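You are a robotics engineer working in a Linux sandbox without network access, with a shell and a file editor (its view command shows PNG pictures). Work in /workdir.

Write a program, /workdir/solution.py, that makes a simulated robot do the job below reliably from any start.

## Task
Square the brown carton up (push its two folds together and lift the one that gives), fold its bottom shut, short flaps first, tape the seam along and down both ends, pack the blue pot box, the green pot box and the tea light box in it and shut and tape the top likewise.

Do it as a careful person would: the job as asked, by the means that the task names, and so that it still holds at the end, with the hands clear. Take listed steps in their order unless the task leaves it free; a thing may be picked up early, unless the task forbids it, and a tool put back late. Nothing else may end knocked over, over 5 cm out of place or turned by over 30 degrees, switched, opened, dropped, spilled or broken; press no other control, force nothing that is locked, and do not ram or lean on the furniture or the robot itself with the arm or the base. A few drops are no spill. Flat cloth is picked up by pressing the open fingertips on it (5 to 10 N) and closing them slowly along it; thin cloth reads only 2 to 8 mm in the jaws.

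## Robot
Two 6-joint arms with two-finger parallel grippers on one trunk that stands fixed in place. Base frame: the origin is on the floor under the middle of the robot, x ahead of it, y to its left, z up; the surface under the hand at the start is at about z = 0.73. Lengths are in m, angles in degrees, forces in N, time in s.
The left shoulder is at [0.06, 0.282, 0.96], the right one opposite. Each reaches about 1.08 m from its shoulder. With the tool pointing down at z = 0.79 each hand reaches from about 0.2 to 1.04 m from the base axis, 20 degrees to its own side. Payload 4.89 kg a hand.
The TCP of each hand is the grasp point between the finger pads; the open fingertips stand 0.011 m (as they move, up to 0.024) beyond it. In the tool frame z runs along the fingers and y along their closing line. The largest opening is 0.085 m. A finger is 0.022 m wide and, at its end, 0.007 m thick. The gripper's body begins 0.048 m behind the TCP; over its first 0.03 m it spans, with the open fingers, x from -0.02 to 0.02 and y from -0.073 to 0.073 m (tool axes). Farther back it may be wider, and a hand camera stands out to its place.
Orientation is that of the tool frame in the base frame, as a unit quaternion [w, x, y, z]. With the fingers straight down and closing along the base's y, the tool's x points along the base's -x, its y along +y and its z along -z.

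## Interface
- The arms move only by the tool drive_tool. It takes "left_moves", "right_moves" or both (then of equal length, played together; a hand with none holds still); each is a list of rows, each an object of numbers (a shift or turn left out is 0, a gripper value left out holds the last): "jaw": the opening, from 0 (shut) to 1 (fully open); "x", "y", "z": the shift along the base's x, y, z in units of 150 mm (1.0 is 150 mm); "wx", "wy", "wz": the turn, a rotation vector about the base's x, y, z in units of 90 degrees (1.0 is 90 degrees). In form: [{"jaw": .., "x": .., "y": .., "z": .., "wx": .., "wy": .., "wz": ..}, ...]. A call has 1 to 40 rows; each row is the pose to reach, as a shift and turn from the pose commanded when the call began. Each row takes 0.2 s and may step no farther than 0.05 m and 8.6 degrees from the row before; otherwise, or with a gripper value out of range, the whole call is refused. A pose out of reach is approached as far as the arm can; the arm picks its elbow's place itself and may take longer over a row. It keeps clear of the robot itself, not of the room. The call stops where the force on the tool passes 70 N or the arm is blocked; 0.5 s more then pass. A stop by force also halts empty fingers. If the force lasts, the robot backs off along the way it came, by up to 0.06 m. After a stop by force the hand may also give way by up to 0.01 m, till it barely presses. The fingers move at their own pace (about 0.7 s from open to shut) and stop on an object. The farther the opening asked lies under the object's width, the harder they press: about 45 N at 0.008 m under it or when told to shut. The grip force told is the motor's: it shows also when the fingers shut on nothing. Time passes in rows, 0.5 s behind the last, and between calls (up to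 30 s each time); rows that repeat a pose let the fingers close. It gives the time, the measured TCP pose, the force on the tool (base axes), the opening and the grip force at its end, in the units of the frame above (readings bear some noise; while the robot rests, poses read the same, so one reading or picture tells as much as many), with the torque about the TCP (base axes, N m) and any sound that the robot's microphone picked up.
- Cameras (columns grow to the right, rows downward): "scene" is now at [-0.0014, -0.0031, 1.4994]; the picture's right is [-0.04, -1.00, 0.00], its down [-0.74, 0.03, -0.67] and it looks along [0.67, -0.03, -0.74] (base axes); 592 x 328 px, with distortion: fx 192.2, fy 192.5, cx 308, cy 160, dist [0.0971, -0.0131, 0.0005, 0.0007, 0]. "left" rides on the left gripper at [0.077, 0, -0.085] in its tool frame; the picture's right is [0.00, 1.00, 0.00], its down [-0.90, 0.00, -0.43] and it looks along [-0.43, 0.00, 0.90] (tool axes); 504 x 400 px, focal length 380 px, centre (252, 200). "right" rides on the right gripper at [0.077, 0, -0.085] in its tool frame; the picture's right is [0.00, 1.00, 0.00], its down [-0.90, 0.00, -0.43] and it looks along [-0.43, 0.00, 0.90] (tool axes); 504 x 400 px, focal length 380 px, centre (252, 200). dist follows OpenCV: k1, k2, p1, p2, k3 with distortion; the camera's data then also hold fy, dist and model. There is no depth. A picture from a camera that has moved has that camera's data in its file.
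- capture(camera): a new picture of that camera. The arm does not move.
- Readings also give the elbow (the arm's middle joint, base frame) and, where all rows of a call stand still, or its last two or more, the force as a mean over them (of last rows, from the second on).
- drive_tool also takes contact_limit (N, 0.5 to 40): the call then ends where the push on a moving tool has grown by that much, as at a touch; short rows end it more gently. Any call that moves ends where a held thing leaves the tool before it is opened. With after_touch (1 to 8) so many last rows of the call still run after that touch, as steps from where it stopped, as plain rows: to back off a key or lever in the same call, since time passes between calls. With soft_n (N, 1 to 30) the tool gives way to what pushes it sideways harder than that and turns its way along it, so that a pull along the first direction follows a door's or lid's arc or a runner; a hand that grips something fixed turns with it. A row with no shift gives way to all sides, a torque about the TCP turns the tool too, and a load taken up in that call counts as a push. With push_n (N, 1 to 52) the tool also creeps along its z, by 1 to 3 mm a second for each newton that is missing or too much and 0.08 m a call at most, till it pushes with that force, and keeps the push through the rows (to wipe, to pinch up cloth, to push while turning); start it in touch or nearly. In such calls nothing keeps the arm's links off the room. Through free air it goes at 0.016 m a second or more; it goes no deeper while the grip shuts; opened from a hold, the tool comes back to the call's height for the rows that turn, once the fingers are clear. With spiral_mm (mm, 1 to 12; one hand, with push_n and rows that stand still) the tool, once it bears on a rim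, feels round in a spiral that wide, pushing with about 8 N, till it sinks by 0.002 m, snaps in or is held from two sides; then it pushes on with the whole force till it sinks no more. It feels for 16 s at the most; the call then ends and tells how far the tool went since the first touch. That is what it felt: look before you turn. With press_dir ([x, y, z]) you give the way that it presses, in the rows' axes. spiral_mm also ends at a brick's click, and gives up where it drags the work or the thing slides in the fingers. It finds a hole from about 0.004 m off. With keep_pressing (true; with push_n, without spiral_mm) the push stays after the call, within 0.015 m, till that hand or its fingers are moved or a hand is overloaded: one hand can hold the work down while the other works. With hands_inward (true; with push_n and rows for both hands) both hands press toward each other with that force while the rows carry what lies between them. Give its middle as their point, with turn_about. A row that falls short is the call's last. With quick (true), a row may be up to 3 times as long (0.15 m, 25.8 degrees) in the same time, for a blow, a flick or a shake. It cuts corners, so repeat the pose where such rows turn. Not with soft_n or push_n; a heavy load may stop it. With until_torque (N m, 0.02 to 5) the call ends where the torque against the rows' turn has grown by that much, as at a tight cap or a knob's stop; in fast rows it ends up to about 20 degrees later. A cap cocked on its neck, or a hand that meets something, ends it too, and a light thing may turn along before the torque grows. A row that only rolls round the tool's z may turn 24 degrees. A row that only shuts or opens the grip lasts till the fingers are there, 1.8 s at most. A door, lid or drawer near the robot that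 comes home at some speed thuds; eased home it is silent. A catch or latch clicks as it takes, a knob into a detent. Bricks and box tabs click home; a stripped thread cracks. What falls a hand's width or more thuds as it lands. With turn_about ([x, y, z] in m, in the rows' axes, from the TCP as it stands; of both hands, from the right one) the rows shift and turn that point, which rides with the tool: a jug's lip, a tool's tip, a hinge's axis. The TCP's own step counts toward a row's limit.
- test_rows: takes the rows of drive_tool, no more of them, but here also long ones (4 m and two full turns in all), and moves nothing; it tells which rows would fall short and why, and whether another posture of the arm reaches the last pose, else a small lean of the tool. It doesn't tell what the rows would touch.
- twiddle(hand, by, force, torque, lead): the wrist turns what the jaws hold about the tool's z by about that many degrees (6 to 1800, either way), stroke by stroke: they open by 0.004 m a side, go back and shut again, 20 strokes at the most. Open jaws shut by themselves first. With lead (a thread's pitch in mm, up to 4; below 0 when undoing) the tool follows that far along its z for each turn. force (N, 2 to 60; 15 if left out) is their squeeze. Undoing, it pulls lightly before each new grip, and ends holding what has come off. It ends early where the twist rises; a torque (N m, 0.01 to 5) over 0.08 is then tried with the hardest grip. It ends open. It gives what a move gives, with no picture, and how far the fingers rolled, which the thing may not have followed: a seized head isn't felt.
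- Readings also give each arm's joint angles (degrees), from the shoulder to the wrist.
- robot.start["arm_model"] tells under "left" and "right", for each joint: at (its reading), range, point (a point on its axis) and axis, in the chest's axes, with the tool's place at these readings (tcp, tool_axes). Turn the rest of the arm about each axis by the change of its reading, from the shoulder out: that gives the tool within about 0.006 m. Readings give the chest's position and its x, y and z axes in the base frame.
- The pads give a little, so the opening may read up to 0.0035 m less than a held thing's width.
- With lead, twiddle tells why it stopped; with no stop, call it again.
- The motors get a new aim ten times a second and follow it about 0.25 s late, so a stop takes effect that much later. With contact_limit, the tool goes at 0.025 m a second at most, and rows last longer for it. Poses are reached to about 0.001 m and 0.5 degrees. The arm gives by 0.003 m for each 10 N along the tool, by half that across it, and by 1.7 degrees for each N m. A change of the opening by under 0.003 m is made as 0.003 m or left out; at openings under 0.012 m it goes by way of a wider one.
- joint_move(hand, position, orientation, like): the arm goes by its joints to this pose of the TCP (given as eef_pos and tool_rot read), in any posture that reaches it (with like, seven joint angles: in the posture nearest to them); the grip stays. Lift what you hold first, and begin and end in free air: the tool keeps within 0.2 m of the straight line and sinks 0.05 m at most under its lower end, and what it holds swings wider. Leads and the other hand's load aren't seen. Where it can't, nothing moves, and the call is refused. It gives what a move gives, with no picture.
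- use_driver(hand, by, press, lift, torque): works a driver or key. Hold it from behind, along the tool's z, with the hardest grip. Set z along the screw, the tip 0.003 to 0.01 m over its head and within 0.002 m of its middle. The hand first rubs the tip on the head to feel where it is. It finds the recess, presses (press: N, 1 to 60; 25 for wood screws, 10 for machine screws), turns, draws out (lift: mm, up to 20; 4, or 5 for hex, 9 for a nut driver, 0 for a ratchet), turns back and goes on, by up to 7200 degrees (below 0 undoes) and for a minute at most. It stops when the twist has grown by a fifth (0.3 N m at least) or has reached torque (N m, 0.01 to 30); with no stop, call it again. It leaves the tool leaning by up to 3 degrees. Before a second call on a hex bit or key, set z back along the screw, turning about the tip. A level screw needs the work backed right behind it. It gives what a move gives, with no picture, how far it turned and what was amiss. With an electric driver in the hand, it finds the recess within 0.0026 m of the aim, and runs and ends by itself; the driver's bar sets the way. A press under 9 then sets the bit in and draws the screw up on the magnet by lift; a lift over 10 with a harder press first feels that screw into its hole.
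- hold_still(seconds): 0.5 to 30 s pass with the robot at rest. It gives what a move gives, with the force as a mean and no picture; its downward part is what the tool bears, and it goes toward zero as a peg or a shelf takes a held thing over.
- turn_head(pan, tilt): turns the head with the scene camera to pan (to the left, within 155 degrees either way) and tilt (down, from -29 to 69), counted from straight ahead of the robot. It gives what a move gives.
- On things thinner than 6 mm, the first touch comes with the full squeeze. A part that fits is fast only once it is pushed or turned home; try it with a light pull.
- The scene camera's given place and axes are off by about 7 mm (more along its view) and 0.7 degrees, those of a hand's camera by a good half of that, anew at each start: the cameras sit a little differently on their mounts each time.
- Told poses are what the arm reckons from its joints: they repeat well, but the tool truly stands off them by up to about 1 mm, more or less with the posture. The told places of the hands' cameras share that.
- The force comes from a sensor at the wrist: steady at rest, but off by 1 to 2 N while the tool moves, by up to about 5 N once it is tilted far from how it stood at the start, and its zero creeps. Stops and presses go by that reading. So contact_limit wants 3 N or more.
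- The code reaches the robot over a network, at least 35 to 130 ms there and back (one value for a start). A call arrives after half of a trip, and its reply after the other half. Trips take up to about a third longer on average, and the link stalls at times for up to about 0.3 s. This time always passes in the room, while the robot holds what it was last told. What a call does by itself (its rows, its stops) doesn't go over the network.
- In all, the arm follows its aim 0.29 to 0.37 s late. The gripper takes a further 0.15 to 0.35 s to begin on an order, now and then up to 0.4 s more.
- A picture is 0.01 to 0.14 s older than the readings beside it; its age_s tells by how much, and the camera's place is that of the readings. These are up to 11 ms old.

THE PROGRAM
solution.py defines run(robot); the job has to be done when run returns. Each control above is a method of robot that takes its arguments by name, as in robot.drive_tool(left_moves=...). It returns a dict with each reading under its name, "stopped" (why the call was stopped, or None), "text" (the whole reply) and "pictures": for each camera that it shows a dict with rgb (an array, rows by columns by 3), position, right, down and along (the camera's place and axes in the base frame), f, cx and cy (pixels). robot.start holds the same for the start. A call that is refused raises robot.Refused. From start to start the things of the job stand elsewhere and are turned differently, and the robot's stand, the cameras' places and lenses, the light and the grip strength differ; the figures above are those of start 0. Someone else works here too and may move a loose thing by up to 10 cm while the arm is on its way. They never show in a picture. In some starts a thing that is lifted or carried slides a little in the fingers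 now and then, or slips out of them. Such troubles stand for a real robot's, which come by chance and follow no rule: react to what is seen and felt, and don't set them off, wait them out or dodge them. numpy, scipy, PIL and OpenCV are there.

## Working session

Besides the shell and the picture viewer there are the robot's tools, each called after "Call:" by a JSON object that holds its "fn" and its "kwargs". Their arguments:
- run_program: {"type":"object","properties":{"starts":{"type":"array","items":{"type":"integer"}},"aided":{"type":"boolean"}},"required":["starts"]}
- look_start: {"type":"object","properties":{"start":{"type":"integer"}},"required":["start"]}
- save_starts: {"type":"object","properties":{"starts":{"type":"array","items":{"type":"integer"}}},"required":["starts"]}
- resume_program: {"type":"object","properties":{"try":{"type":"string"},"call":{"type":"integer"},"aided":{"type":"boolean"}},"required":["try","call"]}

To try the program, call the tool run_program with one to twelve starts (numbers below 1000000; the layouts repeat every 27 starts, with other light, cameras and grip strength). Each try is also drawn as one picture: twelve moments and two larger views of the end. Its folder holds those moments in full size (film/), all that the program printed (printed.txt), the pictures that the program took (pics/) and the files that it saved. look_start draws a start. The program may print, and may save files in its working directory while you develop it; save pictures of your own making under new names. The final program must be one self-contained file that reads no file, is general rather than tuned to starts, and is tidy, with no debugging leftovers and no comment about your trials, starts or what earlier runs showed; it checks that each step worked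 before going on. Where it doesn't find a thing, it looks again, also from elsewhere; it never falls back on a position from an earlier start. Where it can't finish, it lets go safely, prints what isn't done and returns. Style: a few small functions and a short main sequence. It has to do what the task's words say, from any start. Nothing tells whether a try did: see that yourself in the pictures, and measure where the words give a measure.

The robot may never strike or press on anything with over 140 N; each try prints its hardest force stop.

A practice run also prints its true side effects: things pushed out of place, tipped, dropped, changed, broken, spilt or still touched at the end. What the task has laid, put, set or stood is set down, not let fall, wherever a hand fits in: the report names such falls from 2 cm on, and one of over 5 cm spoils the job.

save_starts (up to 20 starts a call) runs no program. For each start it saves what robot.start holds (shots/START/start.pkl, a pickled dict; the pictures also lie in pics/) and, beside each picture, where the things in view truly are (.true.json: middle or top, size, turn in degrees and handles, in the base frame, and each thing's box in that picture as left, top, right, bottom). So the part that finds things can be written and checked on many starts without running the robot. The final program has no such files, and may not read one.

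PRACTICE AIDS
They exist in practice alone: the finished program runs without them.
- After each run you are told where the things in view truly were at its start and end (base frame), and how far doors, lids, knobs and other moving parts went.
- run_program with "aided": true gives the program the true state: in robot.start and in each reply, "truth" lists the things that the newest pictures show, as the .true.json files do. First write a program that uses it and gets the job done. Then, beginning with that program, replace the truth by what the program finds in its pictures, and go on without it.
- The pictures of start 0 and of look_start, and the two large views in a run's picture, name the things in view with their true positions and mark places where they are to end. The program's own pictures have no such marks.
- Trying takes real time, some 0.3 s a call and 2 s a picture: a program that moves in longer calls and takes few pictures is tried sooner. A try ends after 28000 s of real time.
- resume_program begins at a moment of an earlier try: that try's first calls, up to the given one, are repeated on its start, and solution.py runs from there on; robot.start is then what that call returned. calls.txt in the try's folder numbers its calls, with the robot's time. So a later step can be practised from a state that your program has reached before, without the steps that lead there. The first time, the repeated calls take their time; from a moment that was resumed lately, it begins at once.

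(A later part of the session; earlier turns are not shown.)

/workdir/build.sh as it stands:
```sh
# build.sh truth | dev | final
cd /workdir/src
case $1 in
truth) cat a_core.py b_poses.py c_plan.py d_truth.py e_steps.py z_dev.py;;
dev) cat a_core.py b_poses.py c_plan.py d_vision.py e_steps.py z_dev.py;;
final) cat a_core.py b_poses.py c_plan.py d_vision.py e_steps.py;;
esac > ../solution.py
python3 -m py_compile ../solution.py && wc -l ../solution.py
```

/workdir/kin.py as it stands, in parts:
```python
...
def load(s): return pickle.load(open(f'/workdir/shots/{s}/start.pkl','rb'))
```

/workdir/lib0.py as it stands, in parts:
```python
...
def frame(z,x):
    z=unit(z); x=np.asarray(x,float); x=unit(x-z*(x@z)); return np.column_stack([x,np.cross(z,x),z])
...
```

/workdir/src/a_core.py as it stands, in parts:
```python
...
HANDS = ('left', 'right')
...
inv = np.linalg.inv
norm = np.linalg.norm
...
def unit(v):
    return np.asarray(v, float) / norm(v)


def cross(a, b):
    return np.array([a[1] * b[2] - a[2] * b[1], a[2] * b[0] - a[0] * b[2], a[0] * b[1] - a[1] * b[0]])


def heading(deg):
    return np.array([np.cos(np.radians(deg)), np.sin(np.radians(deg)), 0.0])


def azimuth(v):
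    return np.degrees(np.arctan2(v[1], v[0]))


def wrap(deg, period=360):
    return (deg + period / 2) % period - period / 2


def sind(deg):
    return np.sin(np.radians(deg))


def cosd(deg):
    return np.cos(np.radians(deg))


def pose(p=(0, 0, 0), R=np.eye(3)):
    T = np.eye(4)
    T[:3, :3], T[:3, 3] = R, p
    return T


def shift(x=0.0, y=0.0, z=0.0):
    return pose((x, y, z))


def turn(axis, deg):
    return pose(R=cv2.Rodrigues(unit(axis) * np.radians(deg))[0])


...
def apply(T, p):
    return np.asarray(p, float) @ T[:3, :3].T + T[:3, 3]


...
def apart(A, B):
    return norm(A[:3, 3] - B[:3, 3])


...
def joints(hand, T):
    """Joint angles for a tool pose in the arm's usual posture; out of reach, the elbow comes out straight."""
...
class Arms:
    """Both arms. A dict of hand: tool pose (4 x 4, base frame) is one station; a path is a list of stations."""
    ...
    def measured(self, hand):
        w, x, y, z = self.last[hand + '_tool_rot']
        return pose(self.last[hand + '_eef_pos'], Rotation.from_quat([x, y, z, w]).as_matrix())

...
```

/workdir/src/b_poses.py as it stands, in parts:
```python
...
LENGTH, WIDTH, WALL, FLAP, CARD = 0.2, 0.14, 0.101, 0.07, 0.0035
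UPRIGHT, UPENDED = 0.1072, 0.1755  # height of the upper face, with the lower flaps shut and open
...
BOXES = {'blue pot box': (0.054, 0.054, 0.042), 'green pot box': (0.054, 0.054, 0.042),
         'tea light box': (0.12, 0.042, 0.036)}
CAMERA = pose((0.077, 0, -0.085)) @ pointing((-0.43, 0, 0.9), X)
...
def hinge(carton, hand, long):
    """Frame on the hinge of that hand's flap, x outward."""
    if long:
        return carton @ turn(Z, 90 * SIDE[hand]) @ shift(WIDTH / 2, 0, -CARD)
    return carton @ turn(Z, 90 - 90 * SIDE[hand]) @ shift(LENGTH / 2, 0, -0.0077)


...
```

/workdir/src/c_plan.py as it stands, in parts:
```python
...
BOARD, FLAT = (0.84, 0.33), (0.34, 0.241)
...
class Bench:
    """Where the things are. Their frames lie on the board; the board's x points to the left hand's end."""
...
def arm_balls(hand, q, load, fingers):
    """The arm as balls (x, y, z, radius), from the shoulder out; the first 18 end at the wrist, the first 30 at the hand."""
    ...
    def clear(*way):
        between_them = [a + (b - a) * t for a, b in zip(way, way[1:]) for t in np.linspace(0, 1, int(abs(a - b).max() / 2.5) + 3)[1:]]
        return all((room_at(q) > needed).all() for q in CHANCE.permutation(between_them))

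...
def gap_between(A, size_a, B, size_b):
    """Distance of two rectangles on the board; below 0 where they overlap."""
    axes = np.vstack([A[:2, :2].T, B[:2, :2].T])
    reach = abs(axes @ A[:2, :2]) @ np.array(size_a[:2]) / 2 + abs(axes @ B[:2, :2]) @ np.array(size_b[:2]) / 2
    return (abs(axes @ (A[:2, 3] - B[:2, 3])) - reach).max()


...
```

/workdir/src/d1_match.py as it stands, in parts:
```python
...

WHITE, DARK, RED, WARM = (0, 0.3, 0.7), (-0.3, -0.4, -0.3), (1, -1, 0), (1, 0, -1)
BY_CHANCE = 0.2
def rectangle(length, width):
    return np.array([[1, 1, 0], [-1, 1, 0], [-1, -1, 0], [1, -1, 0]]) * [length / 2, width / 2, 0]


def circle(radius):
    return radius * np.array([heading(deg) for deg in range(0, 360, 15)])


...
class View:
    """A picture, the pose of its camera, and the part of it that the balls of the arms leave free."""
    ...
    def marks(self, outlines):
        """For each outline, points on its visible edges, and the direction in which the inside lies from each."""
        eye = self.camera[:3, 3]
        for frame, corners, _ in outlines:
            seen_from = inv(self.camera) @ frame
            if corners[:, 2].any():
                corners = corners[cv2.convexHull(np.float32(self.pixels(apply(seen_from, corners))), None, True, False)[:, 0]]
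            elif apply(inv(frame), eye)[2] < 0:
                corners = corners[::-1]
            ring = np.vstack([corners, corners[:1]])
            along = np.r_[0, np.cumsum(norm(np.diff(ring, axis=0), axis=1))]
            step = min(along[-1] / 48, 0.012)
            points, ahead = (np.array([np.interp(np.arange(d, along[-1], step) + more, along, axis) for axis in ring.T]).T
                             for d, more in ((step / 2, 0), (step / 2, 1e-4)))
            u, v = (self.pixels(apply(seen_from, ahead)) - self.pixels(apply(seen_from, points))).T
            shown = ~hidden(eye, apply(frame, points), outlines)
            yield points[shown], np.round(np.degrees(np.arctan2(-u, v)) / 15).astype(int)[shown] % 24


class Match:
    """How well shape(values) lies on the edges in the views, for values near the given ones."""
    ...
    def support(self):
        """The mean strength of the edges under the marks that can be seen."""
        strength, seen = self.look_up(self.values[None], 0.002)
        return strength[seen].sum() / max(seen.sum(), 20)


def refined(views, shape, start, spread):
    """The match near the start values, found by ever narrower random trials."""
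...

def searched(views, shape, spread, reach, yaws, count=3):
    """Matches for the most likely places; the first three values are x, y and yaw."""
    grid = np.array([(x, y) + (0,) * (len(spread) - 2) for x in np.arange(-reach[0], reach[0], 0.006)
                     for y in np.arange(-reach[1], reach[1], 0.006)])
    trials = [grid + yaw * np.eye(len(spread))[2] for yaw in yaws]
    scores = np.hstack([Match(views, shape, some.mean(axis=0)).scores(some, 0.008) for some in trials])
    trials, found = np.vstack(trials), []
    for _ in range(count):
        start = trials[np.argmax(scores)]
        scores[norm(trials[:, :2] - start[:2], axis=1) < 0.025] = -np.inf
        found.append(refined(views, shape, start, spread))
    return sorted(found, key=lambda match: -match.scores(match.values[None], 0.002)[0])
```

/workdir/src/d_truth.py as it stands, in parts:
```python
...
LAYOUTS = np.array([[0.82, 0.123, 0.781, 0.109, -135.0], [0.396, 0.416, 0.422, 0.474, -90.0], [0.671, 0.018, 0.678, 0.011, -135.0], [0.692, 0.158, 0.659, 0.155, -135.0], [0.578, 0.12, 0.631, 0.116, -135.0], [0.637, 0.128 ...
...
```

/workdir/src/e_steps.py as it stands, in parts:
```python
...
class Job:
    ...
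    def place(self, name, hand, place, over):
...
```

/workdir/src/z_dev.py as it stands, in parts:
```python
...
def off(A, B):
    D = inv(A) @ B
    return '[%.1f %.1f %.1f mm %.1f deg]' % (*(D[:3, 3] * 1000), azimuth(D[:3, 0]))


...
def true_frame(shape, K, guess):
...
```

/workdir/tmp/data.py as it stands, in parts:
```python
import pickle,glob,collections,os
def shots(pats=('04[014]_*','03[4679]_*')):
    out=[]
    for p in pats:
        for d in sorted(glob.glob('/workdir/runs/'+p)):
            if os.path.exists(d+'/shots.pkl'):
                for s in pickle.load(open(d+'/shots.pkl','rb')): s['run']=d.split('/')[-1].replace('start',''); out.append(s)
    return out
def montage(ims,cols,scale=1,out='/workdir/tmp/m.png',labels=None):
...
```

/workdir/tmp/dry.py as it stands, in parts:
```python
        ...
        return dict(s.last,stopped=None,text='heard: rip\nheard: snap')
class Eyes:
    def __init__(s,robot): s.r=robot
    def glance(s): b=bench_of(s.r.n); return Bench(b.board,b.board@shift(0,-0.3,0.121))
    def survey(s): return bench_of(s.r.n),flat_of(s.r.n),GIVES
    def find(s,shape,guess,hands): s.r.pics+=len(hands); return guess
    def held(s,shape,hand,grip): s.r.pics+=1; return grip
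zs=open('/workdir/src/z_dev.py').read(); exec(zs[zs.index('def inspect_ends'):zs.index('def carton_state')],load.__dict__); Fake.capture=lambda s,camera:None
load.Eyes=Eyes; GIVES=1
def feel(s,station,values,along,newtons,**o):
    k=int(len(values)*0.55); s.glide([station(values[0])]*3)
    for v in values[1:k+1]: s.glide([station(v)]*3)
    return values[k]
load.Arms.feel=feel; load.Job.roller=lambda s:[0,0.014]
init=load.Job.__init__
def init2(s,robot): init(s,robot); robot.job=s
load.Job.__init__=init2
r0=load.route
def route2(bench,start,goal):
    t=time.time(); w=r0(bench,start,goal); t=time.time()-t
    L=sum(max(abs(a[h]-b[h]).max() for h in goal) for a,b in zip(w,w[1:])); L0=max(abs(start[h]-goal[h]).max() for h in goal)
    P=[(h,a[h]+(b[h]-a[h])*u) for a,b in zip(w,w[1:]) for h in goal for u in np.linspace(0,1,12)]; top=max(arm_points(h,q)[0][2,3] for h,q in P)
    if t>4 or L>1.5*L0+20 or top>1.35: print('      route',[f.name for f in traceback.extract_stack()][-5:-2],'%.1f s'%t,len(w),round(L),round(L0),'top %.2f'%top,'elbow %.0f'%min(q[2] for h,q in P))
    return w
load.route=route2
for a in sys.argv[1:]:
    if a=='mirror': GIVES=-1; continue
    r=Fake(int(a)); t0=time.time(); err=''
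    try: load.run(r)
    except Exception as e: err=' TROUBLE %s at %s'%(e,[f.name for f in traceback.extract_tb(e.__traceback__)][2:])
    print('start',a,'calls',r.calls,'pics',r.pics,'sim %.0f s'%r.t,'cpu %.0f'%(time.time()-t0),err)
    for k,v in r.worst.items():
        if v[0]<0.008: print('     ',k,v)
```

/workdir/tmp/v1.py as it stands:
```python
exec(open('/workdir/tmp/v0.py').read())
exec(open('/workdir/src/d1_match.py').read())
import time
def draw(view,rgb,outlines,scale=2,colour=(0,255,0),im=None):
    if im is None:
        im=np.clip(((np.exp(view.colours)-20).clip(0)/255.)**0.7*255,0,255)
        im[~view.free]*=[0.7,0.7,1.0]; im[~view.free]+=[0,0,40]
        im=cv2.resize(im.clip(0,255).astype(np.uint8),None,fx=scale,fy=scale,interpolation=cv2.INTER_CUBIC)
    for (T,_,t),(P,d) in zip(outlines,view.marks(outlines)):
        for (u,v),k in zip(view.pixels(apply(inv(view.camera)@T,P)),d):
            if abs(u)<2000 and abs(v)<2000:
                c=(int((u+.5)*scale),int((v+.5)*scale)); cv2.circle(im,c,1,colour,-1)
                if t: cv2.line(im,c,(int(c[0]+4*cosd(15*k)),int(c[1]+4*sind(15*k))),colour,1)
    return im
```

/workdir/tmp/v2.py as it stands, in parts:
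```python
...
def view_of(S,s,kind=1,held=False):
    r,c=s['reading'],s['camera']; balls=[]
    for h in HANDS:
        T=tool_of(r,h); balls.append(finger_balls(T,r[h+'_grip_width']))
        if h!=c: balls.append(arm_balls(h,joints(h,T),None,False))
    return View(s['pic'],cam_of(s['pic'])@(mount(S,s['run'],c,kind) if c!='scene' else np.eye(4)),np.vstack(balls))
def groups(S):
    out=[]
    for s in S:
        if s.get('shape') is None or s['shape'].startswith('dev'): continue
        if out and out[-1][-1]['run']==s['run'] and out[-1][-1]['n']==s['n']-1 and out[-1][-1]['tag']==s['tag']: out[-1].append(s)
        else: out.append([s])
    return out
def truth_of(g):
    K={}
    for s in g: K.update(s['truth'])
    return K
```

```bash
cd /workdir; cat > src/d2_eyes.py <<'E'


# ---------------------------------------------------------------- how the things look

PICTURE = CAMERA @ turn(Z, 90)  # a hand camera's right, down and along in the tool frame
BOARD_TOP, TAPE_WIDTH = 0.742, 0.048
G = dict(hx0=-0.1525, hx1=-0.0245, hy=-0.018, hw=0.02, hh=0.044, hz=0.0297, hr=0.005, rx=0.036, ry=0.0087, rr=0.0537, rz1=0.054, rz0=0.005, hub=0.0365, hubz=0.0535,
         ll=0.42, lh=0.297, ly=0.0, lz=0.0)


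def block(size, rounding=0.0):
    corners = np.array(list(itertools.product((-1, 1), repeat=3)))
    bulges = rounding * np.array([unit(v) for v in itertools.product((0, 1), repeat=3) if any(v)])
    return (corners[:, None] * (np.array(size) / 2 - rounding + bulges)).reshape(-1, 3)


def fingers_shape(frame):
    """The open fingers: the light side of each, and its dark pad with the rounded end."""
    pad = [(s * (0.0059 + 0.0051 * cosd(a)), 0.0046 + 0.0051 * sind(a)) for s in (-1, 1) for a in (0, 30, 60, 90)]
    pad += [(-0.011, -0.027), (0.011, -0.027)]
    return ([(frame @ shift(0.011, s * 0.0467, -0.01) @ turn(Y, 90), rectangle(0.034, 0.0051), WHITE) for s in (-1, 1)]
            + [(frame, np.array([(x, s * y, z) for x, z in pad for y in (0.0425, 0.0441)]), DARK) for s in (-1, 1)])


def board_shape(frame):
    return [(frame @ shift(z=-0.006), block((*BOARD, 0.012)), WARM)]


def leaflet_shape(frame):
    return [(frame @ turn(X, 26.8 + 90) @ shift(0, G['lz'], G['ly']), rectangle(G['ll'], G['lh']), WHITE)]


def gun_shape(frame):
    roll = frame @ shift(G['rx'], G['ry'])
    return [(frame @ shift((G['hx0'] + G['hx1']) / 2, G['hy'], G['hz']), block((G['hx1'] - G['hx0'], G['hw'], G['hh']), G['hr']), RED),
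            (roll @ shift(z=G['hubz']), circle(G['hub']), RED), (roll @ shift(z=G['rz1']), circle(G['rr']), None),
            (roll, np.vstack([circle(G['rr']) + z * Z for z in (G['rz0'], G['rz1'])]), None)]


def box_shape(frame, name):
    length, width, height = BOXES[name]
    return [(frame @ shift(z=height), rectangle(length, width), WHITE), (frame @ shift(z=height / 2), block(BOXES[name]), None)]


def flat_shape(frame):
    """The slits in the upper layer lie nearer to the fold that gives, which is at the frame's x."""
    top = frame @ shift(z=0.011)
    return ([(top, rectangle(FLAT[0] - 0.003, FLAT[1]), None), (top, rectangle(FLAT[0], WALL), None)]
            + [(top @ shift(0.03, s * (WALL + FLAP) / 2), rectangle(0.0057, FLAP), DARK) for s in (-1, 1)])


def carton_shape(frame, shear, flaps):
    """Both faces of the walls and flaps. flaps tells how far those that show are folded inward, by hand and kind."""
    outlines = []
    for hand, long in itertools.product(HANDS, (True, False)):
        at = hinge(frame, hand, long) @ (shift(y=-WIDTH / 2 * sind(shear)) if long else turn(Z, -shear))
        width, high = (LENGTH, WALL) if long else (WIDTH, WALL - 0.008)
        plates = [(at @ shift(z=-high), high, width)]
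        if frame[2, 3] > BOARD_TOP + UPRIGHT + FLAP / 2:
            low = FLAP + (WALL - high) / 2
            plates.append((at @ shift(z=-high - low), low, width - 0.0055))
        if (hand, long) in flaps:
            plates.append((at @ turn(Y, -flaps[hand, long]), FLAP + 0.0007, width - 0.0055))
        outlines += [(foot @ shift(x, 0, tall / 2) @ turn(Y, 90), rectangle(tall, wide), None) for foot, tall, wide in plates for x in (0, CARD)]
    return outlines


def tape_shape(frame):
    return [(frame @ shift(z=0.001), rectangle(LENGTH + 2 * CARD, TAPE_WIDTH), RED)]


def shape_of(name, frame, shear=0.0, left=0.0, right=0.0):
    plain = {'board': board_shape, 'leaflet': leaflet_shape, 'tape gun': gun_shape, 'flat carton': flat_shape, 'tape': tape_shape}
    if name in plain or name in BOXES:
        return plain[name](frame) if name in plain else box_shape(frame, name)
    state = name.split()[0]
    folded = 90 if state in ('shut', 'taped') else -47 if 'spread' in name else 0
    flaps = {('left', True): folded + left, ('right', True): folded + right}
    if state == 'open':
        flaps.update({(hand, False): 0 for hand in HANDS})
    return carton_shape(frame, shear, flaps) + (tape_shape(frame) if state == 'taped' else [])


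def spread_of(name):
    """How unsure a guess is: x, y, yaw, and for the standing carton its shear and the angles of its long flaps."""
    more = [] if 'carton' not in name or 'flat' in name else [6 if name == 'open carton' else 1, *[6 if 'spread' in name else 2] * 2]
    return np.array([0.005, 0.005, 3, *more])


def moved(frame, values):
    return frame @ shift(*values[:2]) @ turn(Z, values[2])


def right_colour(views, name, frame):
    """The two pot boxes differ in the picture on their lids."""
    if 'pot' not in name:
        return True
    lid = apply(frame, [(x, y, BOXES[name][2]) for x in np.linspace(-0.022, 0.022, 11) for y in np.linspace(-0.022, 0.022, 11)])
    blueness = 0
    for view in views:
        cells = view.cells(apply(inv(view.camera), lid))
        blue = view.colours[cells][view.free[cells]] @ [0, -1, 1]
        blueness += (blue - np.median(blue)).sum() if len(blue) else 0
    return (blueness > 0) == ('blue' in name)


def sightings(views, name, guess, reach, yaws, step=0.006):
    """Frames within reach of the guess at which the views show that thing, each with its support; the likeliest first."""
    def shape(values):
        return shape_of(name, moved(guess, values), *values[3:])
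    spread = spread_of(name)
    spread[:2] = step
    near = refined(views, shape, 0 * spread, spread)
    matches = [near] + searched(views, shape, spread, reach, yaws, step)
    matches.sort(key=lambda match: -match.scores(match.values[None], 0.002)[0] * (1.1 if match is near else 1))
    return [(moved(guess, match.values), match.support(), match) for match in matches if right_colour(views, name, moved(guess, match.values))]


def finger_balls(tool, opening):
    tip = 0.011 + 0.013 * np.sqrt(max(0, 1 - opening / 0.085))
    chain = np.array([(0, opening / 2 + 0.005, tip - 0.008, 0.012), (0, opening / 2 + 0.01, tip - 0.035, 0.015),
                      (0, opening / 2 + 0.02, tip - 0.047, 0.016), (0, 0.055, -0.06, 0.022)])
    balls = np.vstack([np.linspace(a, b, 4) * [1, s, 1, 1] for a, b in zip(chain, chain[1:]) for s in (-1, 1)])
    return np.c_[apply(tool, balls[:, :3]), balls[:, 3]]
E
python3 - <<'E'
s=open('/workdir/src/d1_match.py').read()
a=s.index("def searched")
s=s[:a]+'''def searched(views, shape, spread, reach, yaws, step):
    """Matches at the three most likely places; the first values are x, y and yaw."""
    grid = np.array([(x, y) + (0,) * (len(spread) - 2) for x in np.arange(-reach[0], reach[0], step)
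                     for y in np.arange(-reach[1], reach[1], step)])
    trials = [grid + yaw * np.eye(len(spread))[2] for yaw in yaws]
    scores = np.hstack([Match(views, shape, some.mean(axis=0)).scores(some, 1.3 * step) for some in trials])
    trials, found = np.vstack(trials), []
    for _ in range(3):
        start = trials[np.argmax(scores)]
        scores[(norm(trials[:, :2] - start[:2], axis=1) < 4 * step) & (abs(trials[:, 2] - start[2]) < 100)] = -np.inf
        found.append(refined(views, shape, start, spread))
    return found
'''
open('/workdir/src/d1_match.py','w').write(s)
E
cat > tmp/evalfind.py <<'E'
exec(open('/workdir/tmp/v2.py').read())
cv2.setNumThreads(1)
S=shots(sys.argv[2:] or ['044_*']); part=int(sys.argv[1]); rng=np.random.default_rng(part); out=[]
for k,g in enumerate(groups(S)):
    s=g[0]
    if k%2!=part or s['guess'] is None: continue
    T=true_frame(s['shape'],truth_of(g),s['guess']); known=T is not None
    if T is None: T=s['guess']
    vs=[view_of(S,x,0) for x in g if x['camera']!='scene']; n=s['shape']; t=time.time()
    r=sightings(vs,n,s['guess'],(0.11,0.11),range(-40,41,8)); t=time.time()-t
    far=s['guess']@pose(heading(rng.uniform(0,360))*rng.uniform(0.02,0.1))@turn(Z,rng.uniform(-20,20))
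    r2=sightings(vs,n,far,(0.11,0.11),range(-40,41,8))
    def err(r):
        if not r: return np.array([999,999,999])
        D=inv(T)@r[0][0]; return np.array([D[0,3]*1000,D[1,3]*1000,wrap(azimuth(D[:3,0]),90 if 'pot' in n else 180)])
    wrong=[x[1] for x in r+r2 if apart(x[0],T)>0.012]
    out.append(dict(k=k,run=s['run'],n=s['n'],shape=n,tag=s['tag'].split('>')[-2],e=err(r),sup=r[0][1] if r else 0,e2=err(r2),sup2=r2[0][1] if r2 else 0,wrong=max(wrong+[0]),t=t,known=known,vals=r[0][2].values if r else None))
pickle.dump(out,open('/workdir/tmp/ev%d.pkl'%part,'wb'))
E
cat > tmp/evshow.py <<'E'
import pickle,numpy as np,collections
np.set_printoptions(precision=1,suppress=True,linewidth=200)
R=sum((pickle.load(open('/workdir/tmp/ev%d.pkl'%i,'rb')) for i in (0,1)),[])
D=collections.defaultdict(list)
for r in R: D['box' if 'box' in r['shape'] else r['shape'],r['tag']].append(r)
for k,rs in sorted(D.items()):
    e=np.array([r['e'] for r in rs if r['known']] or [[0,0,0]]); sup=[r['sup'] for r in rs]
    print('%-34s n%2d rms %s max %s sup %.2f..%.2f wrong<=%.2f refound %d t%.1f'%(' '.join(k),len(rs),np.sqrt((e**2).mean(0)),abs(e).max(0),min(sup),max(sup),max(r['wrong'] for r in rs),sum(np.hypot(*r['e2'][:2])<6 for r in rs),np.mean([r['t'] for r in rs])))
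for r in R:
    if np.hypot(*r['e'][:2])>4.5 or abs(r['e'][2])>2: print(r['k'],r['run'],r['n'],r['shape'],r['tag'],r['e'],round(r['sup'],2),r['known'],r['vals'] if r['vals'] is None else r['vals'][3:])
E
export OMP_NUM_THREADS=1 OPENBLAS_NUM_THREADS=1; python3 tmp/evalfind.py 0 & python3 tmp/evalfind.py 1; wait; python3 tmp/evshow.py
```

```text
box approach                       n24 rms [0.8 0.9 0.5] max [1.7 3.  1. ] sup 0.76..0.86 wrong<=0.66 refound 24 t1.5
flat carton approach               n 7 rms [ 8.1 87.3  3.6] max [ 19.8 113.5   7.8] sup 0.35..0.48 wrong<=0.54 refound 0 t3.0
flat carton locate                 n11 rms [0.9 1.7 0.3] max [1.8 3.5 0.5] sup 0.51..0.61 wrong<=0.59 refound 11 t1.5
half-shut carton approach          n 7 rms [0.4 0.8 0.4] max [0.8 1.4 0.7] sup 0.58..0.68 wrong<=0.34 refound 6 t4.1
half-shut carton spread approach   n 5 rms [0.3 1.4 0.8] max [0.6 2.4 1.2] sup 0.61..0.79 wrong<=0.44 refound 5 t3.2
open carton approach               n13 rms [0.9 0.9 0.4] max [1.5 1.7 0.7] sup 0.61..0.69 wrong<=0.45 refound 13 t4.9
open carton locate                 n13 rms [1.5 1.3 2.2] max [3.2 2.4 7.8] sup 0.42..0.72 wrong<=0.55 refound 12 t2.5
open carton spread approach        n 5 rms [0.7 0.8 0.3] max [1.1 1.2 0.6] sup 0.63..0.69 wrong<=0.29 refound 5 t4.3
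open carton spread locate          n 5 rms [1.6 1.  0.4] max [3.1 1.8 0.5] sup 0.58..0.71 wrong<=0.55 refound 5 t2.0
shut carton locate                 n12 rms [ 1.6 36.7  0.3] max [ 2.2 73.9  0.7] sup 0.50..0.65 wrong<=0.63 refound 10 t1.7
tape gun approach                  n12 rms [1.  1.1 0.4] max [2.  2.1 0.7] sup 0.82..0.83 wrong<=0.56 refound 12 t1.7
tape gun locate                    n12 rms [1.3 1.  0.5] max [2.5 2.  0.7] sup 0.80..0.84 wrong<=0.72 refound 12 t1.4
taped carton approach              n 5 rms [0.8 0.6 0.4] max [1.2 0.9 0.5] sup 0.71..0.80 wrong<=0.49 refound 5 t5.7
taped carton locate                n10 rms [1.1 1.4 0.5] max [2.2 3.5 1. ] sup 0.42..0.60 wrong<=0.37 refound 10 t2.1
8 044_54 80 flat carton approach [  3.2 -76.2  -1.8] 0.48 True []
48 044_62 9 flat carton approach [  2.3 -85.8  -1.3] 0.46 True []
84 044_71 29 flat carton approach [ -19.8 -113.5   -7.8] 0.35 True []
146 044_79 29 flat carton approach [  0.  -68.    1.4] 0.48 True []
150 044_79 89 shut carton locate [ 1.6 73.9 -0. ] 0.59 True [ 0.8 -2.4 -0.3]
168 044_79 289 shut carton locate [-2.2 73.9  0.2] 0.58 True [-0.2 -2.   0.2]
39 044_56 10 flat carton approach [   1.4 -107.3    0.5] 0.38 True []
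49 044_62 36 open carton locate [-1.7  0.3 -7.8] 0.53 True [-7.7  0.5  0.7]
115 044_76 27 flat carton approach [  5.6 -37.   -0.3] 0.47 True []
137 044_76 287 shut carton locate [ 1.5 71.6 -0. ] 0.63 True [ 1.  -2.2  0.8]
177 044_80 30 flat carton approach [  4.6 -99.1   4.5] 0.46 True []
```

```bash
cd /workdir; python3 - <<'E'
exec(open('/workdir/tmp/v2.py').read())
S=shots()
for g in groups(S):
    s=g[0]
    if s['guess'] is None: continue
    T=true_frame(s['shape'],truth_of(g),s['guess'])
    if T is not None and (norm((T-s['guess'])[:2,3])>0.008): print(s['run'],s['n'],s['shape'],s['tag'],off(s['guess'],T))
S=shots(['044_*'])
ims=[]
for g in groups(S):
    s=g[0]
    if s['shape']=='flat carton' and 'approach' in s['tag'] and s['run'] in('044_54','044_71','044_80'):
        for x in g[:2]: ims.append(draw(view_of(S,x,0),0,shape_of('flat carton',true_frame(s['shape'],truth_of(g),s['guess'])),scale=1.5))
montage(ims,3,0.85)
K=pickle.load(open('shots/4/start.pkl','rb'))
import json
t=json.load(open('shots/4/pics/000_scene.true.json')); t=t['things'] if isinstance(t,dict) else t
K={x['name']:x for x in t}; F=true_frame('flat carton',K,None)
for n,x in K.items():
    if 'carton' in n and 'centre' in x and 'leaf' not in n: print(n,(apply(inv(F),x['centre'])*1000).round(0),(apply(inv(F),x['pivot'])*1000).round(0) if 'pivot' in x else '')
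E
```

```text
040_28 76 flat carton make_room>locate>find [-0.4 9.0 0.0 mm -0.0 deg]
037_4 83 shut carton fold_long_flaps>locate>find [-1.1 -8.2 0.0 mm 1.2 deg]
brown carton [70. -0.  2.] 
brown carton right top flap [-100.  -83.    4.] [-100.  -47.    4.]
brown carton back top flap [-70. -86.  11.] [-70. -50.  11.]
brown carton left bottom flap [100.  83.   8.] [100.  47.   8.]
brown carton right wall [-100.    0.    4.] [-30.   0.   3.]
brown carton front bottom flap [70. 86.  2.] [70. 51.  2.]
brown carton back wall [-70.   0.  11.] [-170.   -1.    9.]
brown carton left wall [100.  -0.   8.] [30. -0.  9.]
brown carton left top flap [100. -83.   8.] [100. -46.   8.]
brown carton back bottom flap [-70.  86.  11.] [-70.  51.  11.]
```

View /workdir/tmp/m.png

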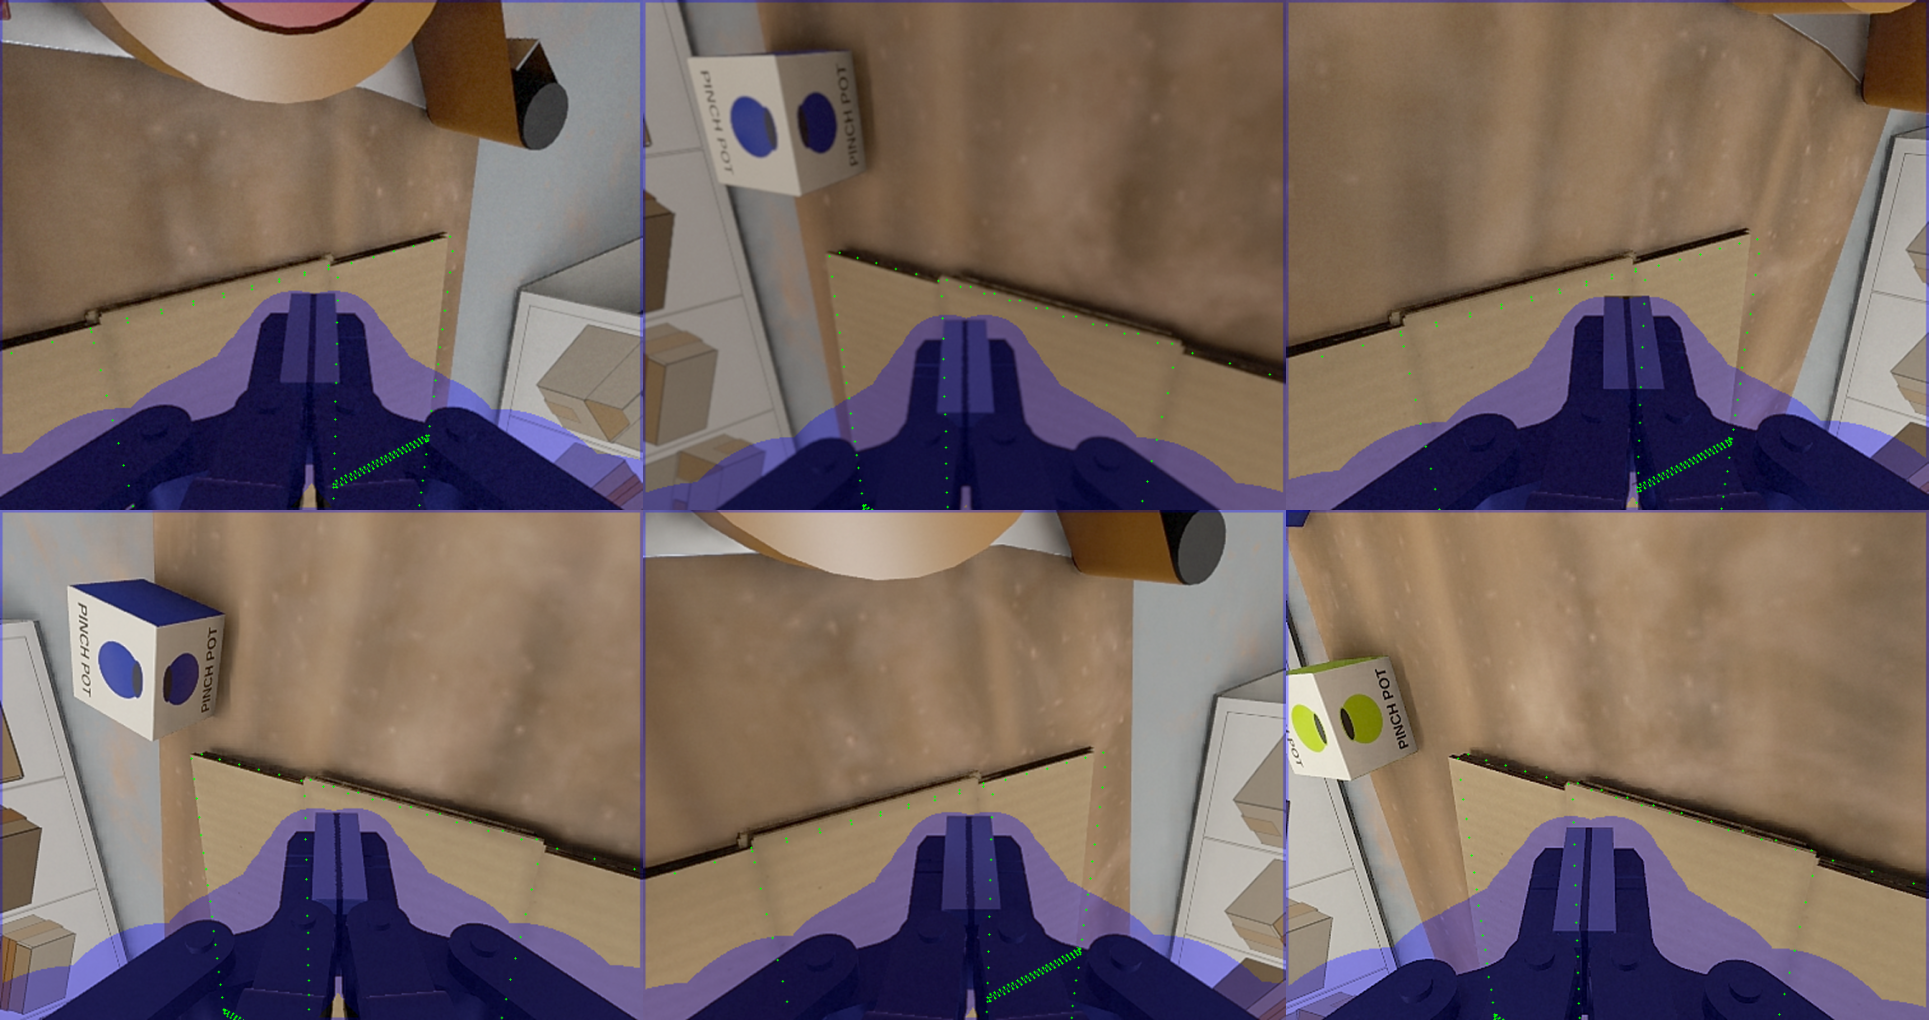

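```bash
cd /workdir; python3 - <<'E'
exec(open('/workdir/tmp/v2.py').read())
import json
S=shots(['04[014]_*'])
for run in sorted({s['run'] for s in S}):
    K0={}
    for c in ('scene','left','right'):
        t=json.load(open('shots/%d/pics/000_%s.true.json'%(int(run.split('_')[1])%27,c))); t=t['things'] if isinstance(t,dict) else t
        K0.update({x['name']:x for x in t})
    K=truth_of([s for s in S if s['run']==run and s['tag']=='survey>survey'])
    print(run,[(n,round(norm(np.subtract(K[n]['centre'],K0[n]['centre'])),3),K[n].get('yaw',0)-K0[n].get('yaw',0)) for n in K if n in K0 and 'centre' in K[n] and norm(np.subtract(K[n]['centre'],K0[n]['centre']))>0.003])
s=open('src/d2_eyes.py').read()
a=s.index('def flat_shape'); b=s.index('def carton_shape')
s=s[:a]+'''def flat_shape(frame):
    """The upper layer: a long panel, and a short one that slopes down to the fold that gives, which is at the frame's x."""
    crease = frame @ shift(0.03, 0, 0.0128)
    outlines = [(crease @ shift(y=s * (WALL + FLAP) / 2), rectangle(0.0057, FLAP), DARK) for s in (-1, 1)]
    for panel, length in ((crease @ shift(-LENGTH / 2), LENGTH), (crease @ turn(Y, 2.2) @ shift(WIDTH / 2), WIDTH)):
        outlines += [(panel, rectangle(length, WALL), BUFF), (panel, rectangle(length - 0.0055, FLAT[1]), BUFF)]
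    return outlines


'''+s[b:]
s=s.replace("""    return carton_shape(frame, shear, flaps) + (tape_shape(frame) if state == 'taped' else [])""",
"""    seam = {'shut': [(frame @ shift(z=0.0005), rectangle(LENGTH, 0.002), DARK)], 'taped': tape_shape(frame)}
    return carton_shape(frame, shear, flaps) + seam.get(state, [])""")
open('src/d2_eyes.py','w').write(s)
s=open('src/d1_match.py').read()
s=s.replace("WHITE, DARK, RED, WARM = (0, 0.3, 0.7), (-0.3, -0.4, -0.3), (1, -1, 0), (1, 0, -1)","WHITE, DARK, RED, WARM, BUFF = (0, 0.3, 0.7), (-0.3, -0.4, -0.3), (1, -1, 0), (1, 0, -1), (-0.8, 1.4, 0)")
s=s.replace("step = min(along[-1] / 48, 0.012)","step = np.clip(along[-1] / 60, 0.012 * apart(frame, self.camera), 0.012)")
open('src/d1_match.py','w').write(s)
s=open('tmp/evalfind.py').read()
s=s.replace("if k%2!=part or s['guess'] is None: continue","if k%2!=part or s['guess'] is None or not re.search(os.environ.get('ONLY',''),s['shape']): continue")
open('tmp/evalfind.py','w').write(s)
E
export OMP_NUM_THREADS=1 OPENBLAS_NUM_THREADS=1 ONLY='flat|^shut'; python3 tmp/evalfind.py 0 '04[014]_*' & python3 tmp/evalfind.py 1 '04[014]_*'; wait; python3 tmp/evshow.py
```

```text
040_27 []
040_28 []
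040_29 []
040_34 []
041_27 []
041_28 []
041_29 []
041_34 []
044_54 []
044_55 []
044_56 []
044_59 []
044_62 []
044_64 []
044_71 []
044_76 []
044_79 []
044_80 []
flat carton approach               n13 rms [ 1.4 32.6  1.2] max [ 2.4 95.7  2.2] sup 0.31..0.43 wrong<=0.48 refound 7 t2.6
flat carton locate                 n20 rms [1.2 1.8 0.3] max [2.5 3.7 0.6] sup 0.46..0.54 wrong<=0.40 refound 20 t1.4
shut carton locate                 n15 rms [ 1.2 32.8  0.3] max [ 2.2 74.4  0.6] sup 0.52..0.70 wrong<=0.61 refound 13 t2.2
38 041_34 7 flat carton locate [2.5 3.7 0.4] 0.47 True []
186 044_76 287 shut carton locate [ 1.3 71.4 -0.1] 0.57 True [ 0.4 -3.2 -0.2]
226 044_80 30 flat carton approach [-1.6  0.   2.2] 0.43 True []
133 044_71 29 flat carton approach [  0.9 -95.7   0.4] 0.31 True []
195 044_79 29 flat carton approach [ -2.1 -67.9   0.8] 0.38 True []
199 044_79 89 shut carton locate [ 0.7 74.4  0.2] 0.61 True [-0.8 -2.9  0.2]
217 044_79 289 shut carton locate [-1.9 74.   0.2] 0.52 True [-0.1 -1.6  0.5]
```

```bash
cd /workdir
sed -i 's/d_vision.py/d1_match.py d2_eyes.py/' build.sh
python3 - <<'E'
s=open('src/d2_eyes.py').read()
a=s.index('def sightings'); b=s.index('def finger_balls')
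s=s[:a]+'''def sighted(views, name, guess, reach, swing, step=0.006, suits=None):
    """The frame at which the views show that thing, within reach of the guess and turned by up to swing; or None."""
    def shape(values):
        return shape_of(name, moved(guess, values), *values[3:])
    spread = spread_of(name, step)
    near = refined(views, shape, 0 * spread, spread)
    matches = [near] + searched(views, shape, spread, np.broadcast_to(reach, 2), np.arange(-swing, swing + 1, 7.5), step)
    for match in sorted(matches, key=lambda match: -match.scores(match.values[None], 0.002)[0] * (1.1 if match is near else 1)):
        frame = moved(guess, match.values)
        if match.support() > CONVINCING.get(name, 0.28) and right_colour(views, name, frame) and (not suits or suits(frame)):
            SUPPORT[name] = match  # DEV
            return frame
    return None


def facing(frame, direction):
    """The frame, turned round if its x points away from that direction."""
    return frame if frame[:3, 0] @ direction > 0 else frame @ turn(Z, 180)


'''+s[b:]
s=s.replace("def spread_of(name):","def spread_of(name, step):").replace("np.array([0.005, 0.005, 3, *more])","np.array([step, step, 3, *more])")
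s=s.replace("G = dict(hx0","CONVINCING = {'board': 0.3, 'leaflet': 0.3, 'tape gun': 0.6, 'tape': 0.4, **dict.fromkeys(BOXES, 0.6)}\nSUPPORT = {}  # DEV\nG = dict(hx0")
s+='''

class Eyes:
    def __init__(self, robot, arms):
        self.robot, self.arms = robot, arms
        self.mounts = {}  # hand: where its camera really sits, in the frame that it is told to have

    def view(self, camera):
        picture, arms = self.robot.capture(camera=camera)['pictures'][camera], self.arms
        if camera in HANDS and camera not in self.mounts:
            self.calibrate(camera, [self.robot.start['pictures'][camera], picture])
        told = pose(picture['position'], np.array([picture[axis] for axis in ('right', 'down', 'along')]).T)
        balls = [finger_balls(arms.measured(h), arms.width(h)) for h in HANDS]
        balls += [arm_balls(h, joints(h, arms.measured(h)), None, False) for h in HANDS if h != camera]
        return View(picture, told @ self.mounts.get(camera, pose()), np.vstack(balls))

    def calibrate(self, hand, pictures):
        """A camera sees its own open fingers shifted by as much as it sits off its place."""
        views = [View(picture, PICTURE, np.zeros((0, 4))) for picture in pictures]
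        match = max((refined(views, lambda off: fingers_shape(pose(PICTURE[:3, :3] @ off)), np.zeros(3), np.array([0.003, 0.003, 0.005]))
                     for _ in range(3)), key=Match.support)
        self.mounts[hand] = pose(-match.values)

    def glance(self):
        """Board and leaflet as the head sees them, or None."""
        views = [self.view('scene')]
        board = sighted(views, 'board', shift(0.6, 0.1, BOARD_TOP), (0.4, 0.6), 90, step=0.02)
        if board is None:
            return None
        board = facing(board, cross(Z, board[:3, 3]))
        leaflet = sighted(views, 'leaflet', board @ shift(0, -0.34, 0.121), (0.3, 0.12), 30, step=0.012)
        return None if leaflet is None else Bench(board, leaflet)

    def survey(self, views, rough):
        """The bench and the flat carton's frame as the hands see them; what they do not show is None."""
        board = sighted(views, 'board', rough.board, 0.06, 7.5)
        board = rough.board if board is None else board
        leaflet = board @ inv(rough.board) @ rough.leaflet
        closer = sighted(views, 'leaflet', leaflet, 0.03, 7.5)
        bench, reach = Bench(board, leaflet if closer is None else closer), np.array(BOARD) / 2
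        bench.gun = sighted(views, 'tape gun', board, reach, 180, step=0.01)
        for name in reversed(BOXES):
            def apart_from_others(frame):
                return all(gap_between(frame, BOXES[name], T, BOXES[other]) > -0.01 for other, T in bench.boxes.items() if T is not None)
            bench.boxes[name] = sighted(views, name, board, reach + 0.04, 45 if 'pot' in name else 90, suits=apart_from_others)
        return bench, sighted(views, 'flat carton', board, reach - 0.05, 180, step=0.008)

    def find(self, name, guess, hands, reach):
        return sighted([self.view(hand) for hand in hands], name, guess, reach, 90 if name in BOXES else 15 + 250 * reach)

    def held(self, name, hand, grip):
        """The tool's pose in the frame of the thing that it holds, which may have slid and turned between the fingers."""
        def slid(values):
            return grip @ shift(values[0], 0, values[1]) @ turn(Y, values[2])

        def shape(values):
            return shape_of(name, self.arms.measured(hand) @ inv(slid(values)))
        views, spread = [self.view(hand)], np.array([0.002, 0.002, 2])
        matches = [refined(views, shape, 0 * spread, spread)] + searched(views, shape, spread, (0.018, 0.018), range(-18, 19, 3), 0.002)
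        match = max(matches, key=lambda match: match.scores(match.values[None], 0.001)[0] - norm(match.values / spread))
        SUPPORT[name] = match  # DEV
        return slid(match.values) if match.support() > 0.4 else None
'''
open('src/d2_eyes.py','w').write(s)
E
cat >> tmp/v2.py <<'E'
class Fake:
    def __init__(s,start): s.start=start; s.queue={}; s.last=start
    def capture(s,camera): return {'pictures':{camera:s.queue[camera]}}
def fake_eyes(start):
    r=Fake(start); return Eyes(r,Arms(r))
def true_K(i):
    import json; K={}
    for c in ('scene','left','right'):
        t=json.load(open('/workdir/shots/%d/pics/000_%s.true.json'%(i,c))); t=t['things'] if isinstance(t,dict) else t
        K.update({x['name']:x for x in t})
    return K
def on(t,z=0.742,more=0): return pose([*t['centre'][:2],z])@turn(Z,t['yaw']+more)
E
cat > tmp/evalglance.py <<'E'
exec(open('/workdir/tmp/v2.py').read())
cv2.setNumThreads(1)
for i in range(int(sys.argv[1]),27,2):
    st=pickle.load(open('shots/%d/start.pkl'%i,'rb')); e=fake_eyes(st); e.robot.queue=st['pictures']; K=true_K(i); SUPPORT.clear(); t=time.time()
    b=e.glance()
    print(i,'%.1fs'%(time.time()-t),{k:round(float(m.support()),2) for k,m in SUPPORT.items()}, b and off(on(K['packing board'],more=180),b.board), b and 'carton leaflet' in K and off(on(K['carton leaflet'],0.863,180),b.leaflet))
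E
export OMP_NUM_THREADS=1 OPENBLAS_NUM_THREADS=1; python3 tmp/evalglance.py 0 > tmp/g0.txt 2>&1 & python3 tmp/evalglance.py 1; wait; cat tmp/g0.txt
```

```text
1 1.7s {'board': 0.8, 'leaflet': 0.69} [-9.6 -7.3 0.0 mm 0.5 deg] [-7.5 6.1 0.0 mm 0.0 deg]
3 1.6s {'board': 0.5, 'leaflet': 0.66} [10.8 12.8 0.0 mm 0.0 deg] [-5.7 46.4 0.0 mm -1.1 deg]
5 1.6s {'board': 0.78, 'leaflet': 0.63} [5.5 18.5 0.0 mm 0.3 deg] [3.1 39.0 0.0 mm 0.2 deg]
7 1.5s {'board': 0.82, 'leaflet': 0.62} [7.9 -4.6 0.0 mm -0.8 deg] [-9.5 50.5 0.0 mm -2.6 deg]
9 1.6s {'board': 0.72, 'leaflet': 0.71} [-8.9 10.2 0.0 mm 0.3 deg] False
11 1.6s {'board': 0.63, 'leaflet': 0.69} [3.1 15.4 0.0 mm -0.4 deg] False
13 1.7s {'board': 0.74, 'leaflet': 0.68} [-0.3 -1.0 0.0 mm 0.6 deg] False
15 1.7s {'board': 0.76, 'leaflet': 0.47} [5.5 -16.0 0.0 mm -0.8 deg] [17.7 -9.9 0.0 mm 2.0 deg]
0 1.5s {'board': 0.82, 'leaflet': 0.67} [6.3 -14.4 0.0 mm 0.3 deg] False
2 1.5s {'board': 0.74, 'leaflet': 0.57} [15.1 -25.5 0.0 mm -0.5 deg] [14.8 -10.8 0.0 mm 0.3 deg]
Traceback (most recent call last):
  File "/workdir/tmp/evalglance.py", line 6, in <module>
    print(i,'%.1fs'%(time.time()-t),{k:round(float(m.support()),2) for k,m in SUPPORT.items()}, b and off(on(K['packing board'],more=180),b.board), b and 'carton leaflet' in K and off(on(K['carton leaflet'],0.863,180),b.leaflet))
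                                                                                                             ~^^^^^^^^^^^^^^^^^
KeyError: 'packing board'Traceback (most recent call last):
  File "/workdir/tmp/evalglance.py", line 6, in <module>
    print(i,'%.1fs'%(time.time()-t),{k:round(float(m.support()),2) for k,m in SUPPORT.items()}, b and off(on(K['packing board'],more=180),b.board), b and 'carton leaflet' in K and off(on(K['carton leaflet'],0.863,180),b.leaflet))
                                                                                                             ~^^^^^^^^^^^^^^^^^
KeyError: 'packing board'
```

```bash
cd /workdir; cat >> tmp/v2.py <<'E'
exec(open('/workdir/src/d_truth.py').read().split('class ')[0])
def true_board(i): r=LAYOUTS[i%27]; return pose([*r[2:4],0.742])@turn(Z,r[4]+180)
E
python3 - <<'E'
exec(open('/workdir/tmp/v2.py').read())
S=shots(['04[014]_*']); items=[]
for run in sorted({s['run'] for s in S}):
    g=[s for s in S if s['run']==run and s['tag']=='survey>survey']; K=true_K(int(run.split('_')[1])%27); K.update(truth_of(g))
    if 'carton leaflet' not in K: continue
    T=on(K['carton leaflet'],0.863,180); vs=[view_of(S,x,0) for x in g if x['camera']!='scene']
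    f=sighted(vs,'leaflet',T@shift(0,0.02),0.04,7.5); print(run,K['carton leaflet']['size'],K['carton leaflet']['foot_top_z'],f is not None and off(T,f),round(SUPPORT['leaflet'].support(),2))
    if f is not None and len(items)<4: items+= [draw(v,0,shape_of('leaflet',f),1.2) for v in vs]+[draw(view_of(S,g[-1]),0,shape_of('leaflet',f),1.2)]
montage(items,3,0.9)
E
```

```text
040_28 [0.42, 0.193, 0.265] [0.73, 0.995] [0.6 21.0 0.0 mm -0.9 deg] 0.72
040_29 [0.42, 0.193, 0.265] [0.73, 0.995] [-1.2 23.6 0.0 mm 0.3 deg] 0.75
040_34 [0.42, 0.193, 0.265] [0.73, 0.995] [3.3 27.2 0.0 mm 0.3 deg] 0.66
041_28 [0.42, 0.193, 0.265] [0.73, 0.995] [1.6 22.5 0.0 mm -0.1 deg] 0.75
041_29 [0.42, 0.193, 0.265] [0.73, 0.995] [-1.4 23.2 0.0 mm 0.3 deg] 0.76
041_34 [0.42, 0.193, 0.265] [0.73, 0.995] [3.9 27.2 0.0 mm 0.3 deg] 0.67
044_55 [0.42, 0.193, 0.265] [0.73, 0.995] [-2.1 27.9 0.0 mm -0.4 deg] 0.85
044_56 [0.42, 0.193, 0.265] [0.73, 0.995] [-1.1 25.2 0.0 mm -0.9 deg] 0.81
044_59 [0.42, 0.193, 0.265] [0.73, 0.995] [-1.5 24.7 0.0 mm -0.7 deg] 0.71
044_62 [0.42, 0.193, 0.265] [0.73, 0.995] [-3.2 26.7 0.0 mm -0.4 deg] 0.64
044_64 [0.42, 0.193, 0.265] [0.73, 0.995] [-1.2 26.9 0.0 mm 0.3 deg] 0.76
044_76 [0.42, 0.193, 0.265] [0.73, 0.995] [1.6 27.8 0.0 mm -0.2 deg] 0.69
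044_79 [0.42, 0.193, 0.265] [0.73, 0.995] [-1.0 24.3 0.0 mm 0.2 deg] 0.7
044_80 [0.42, 0.193, 0.265] [0.73, 0.995] [-1.5 20.5 0.0 mm 0.2 deg] 0.81
```

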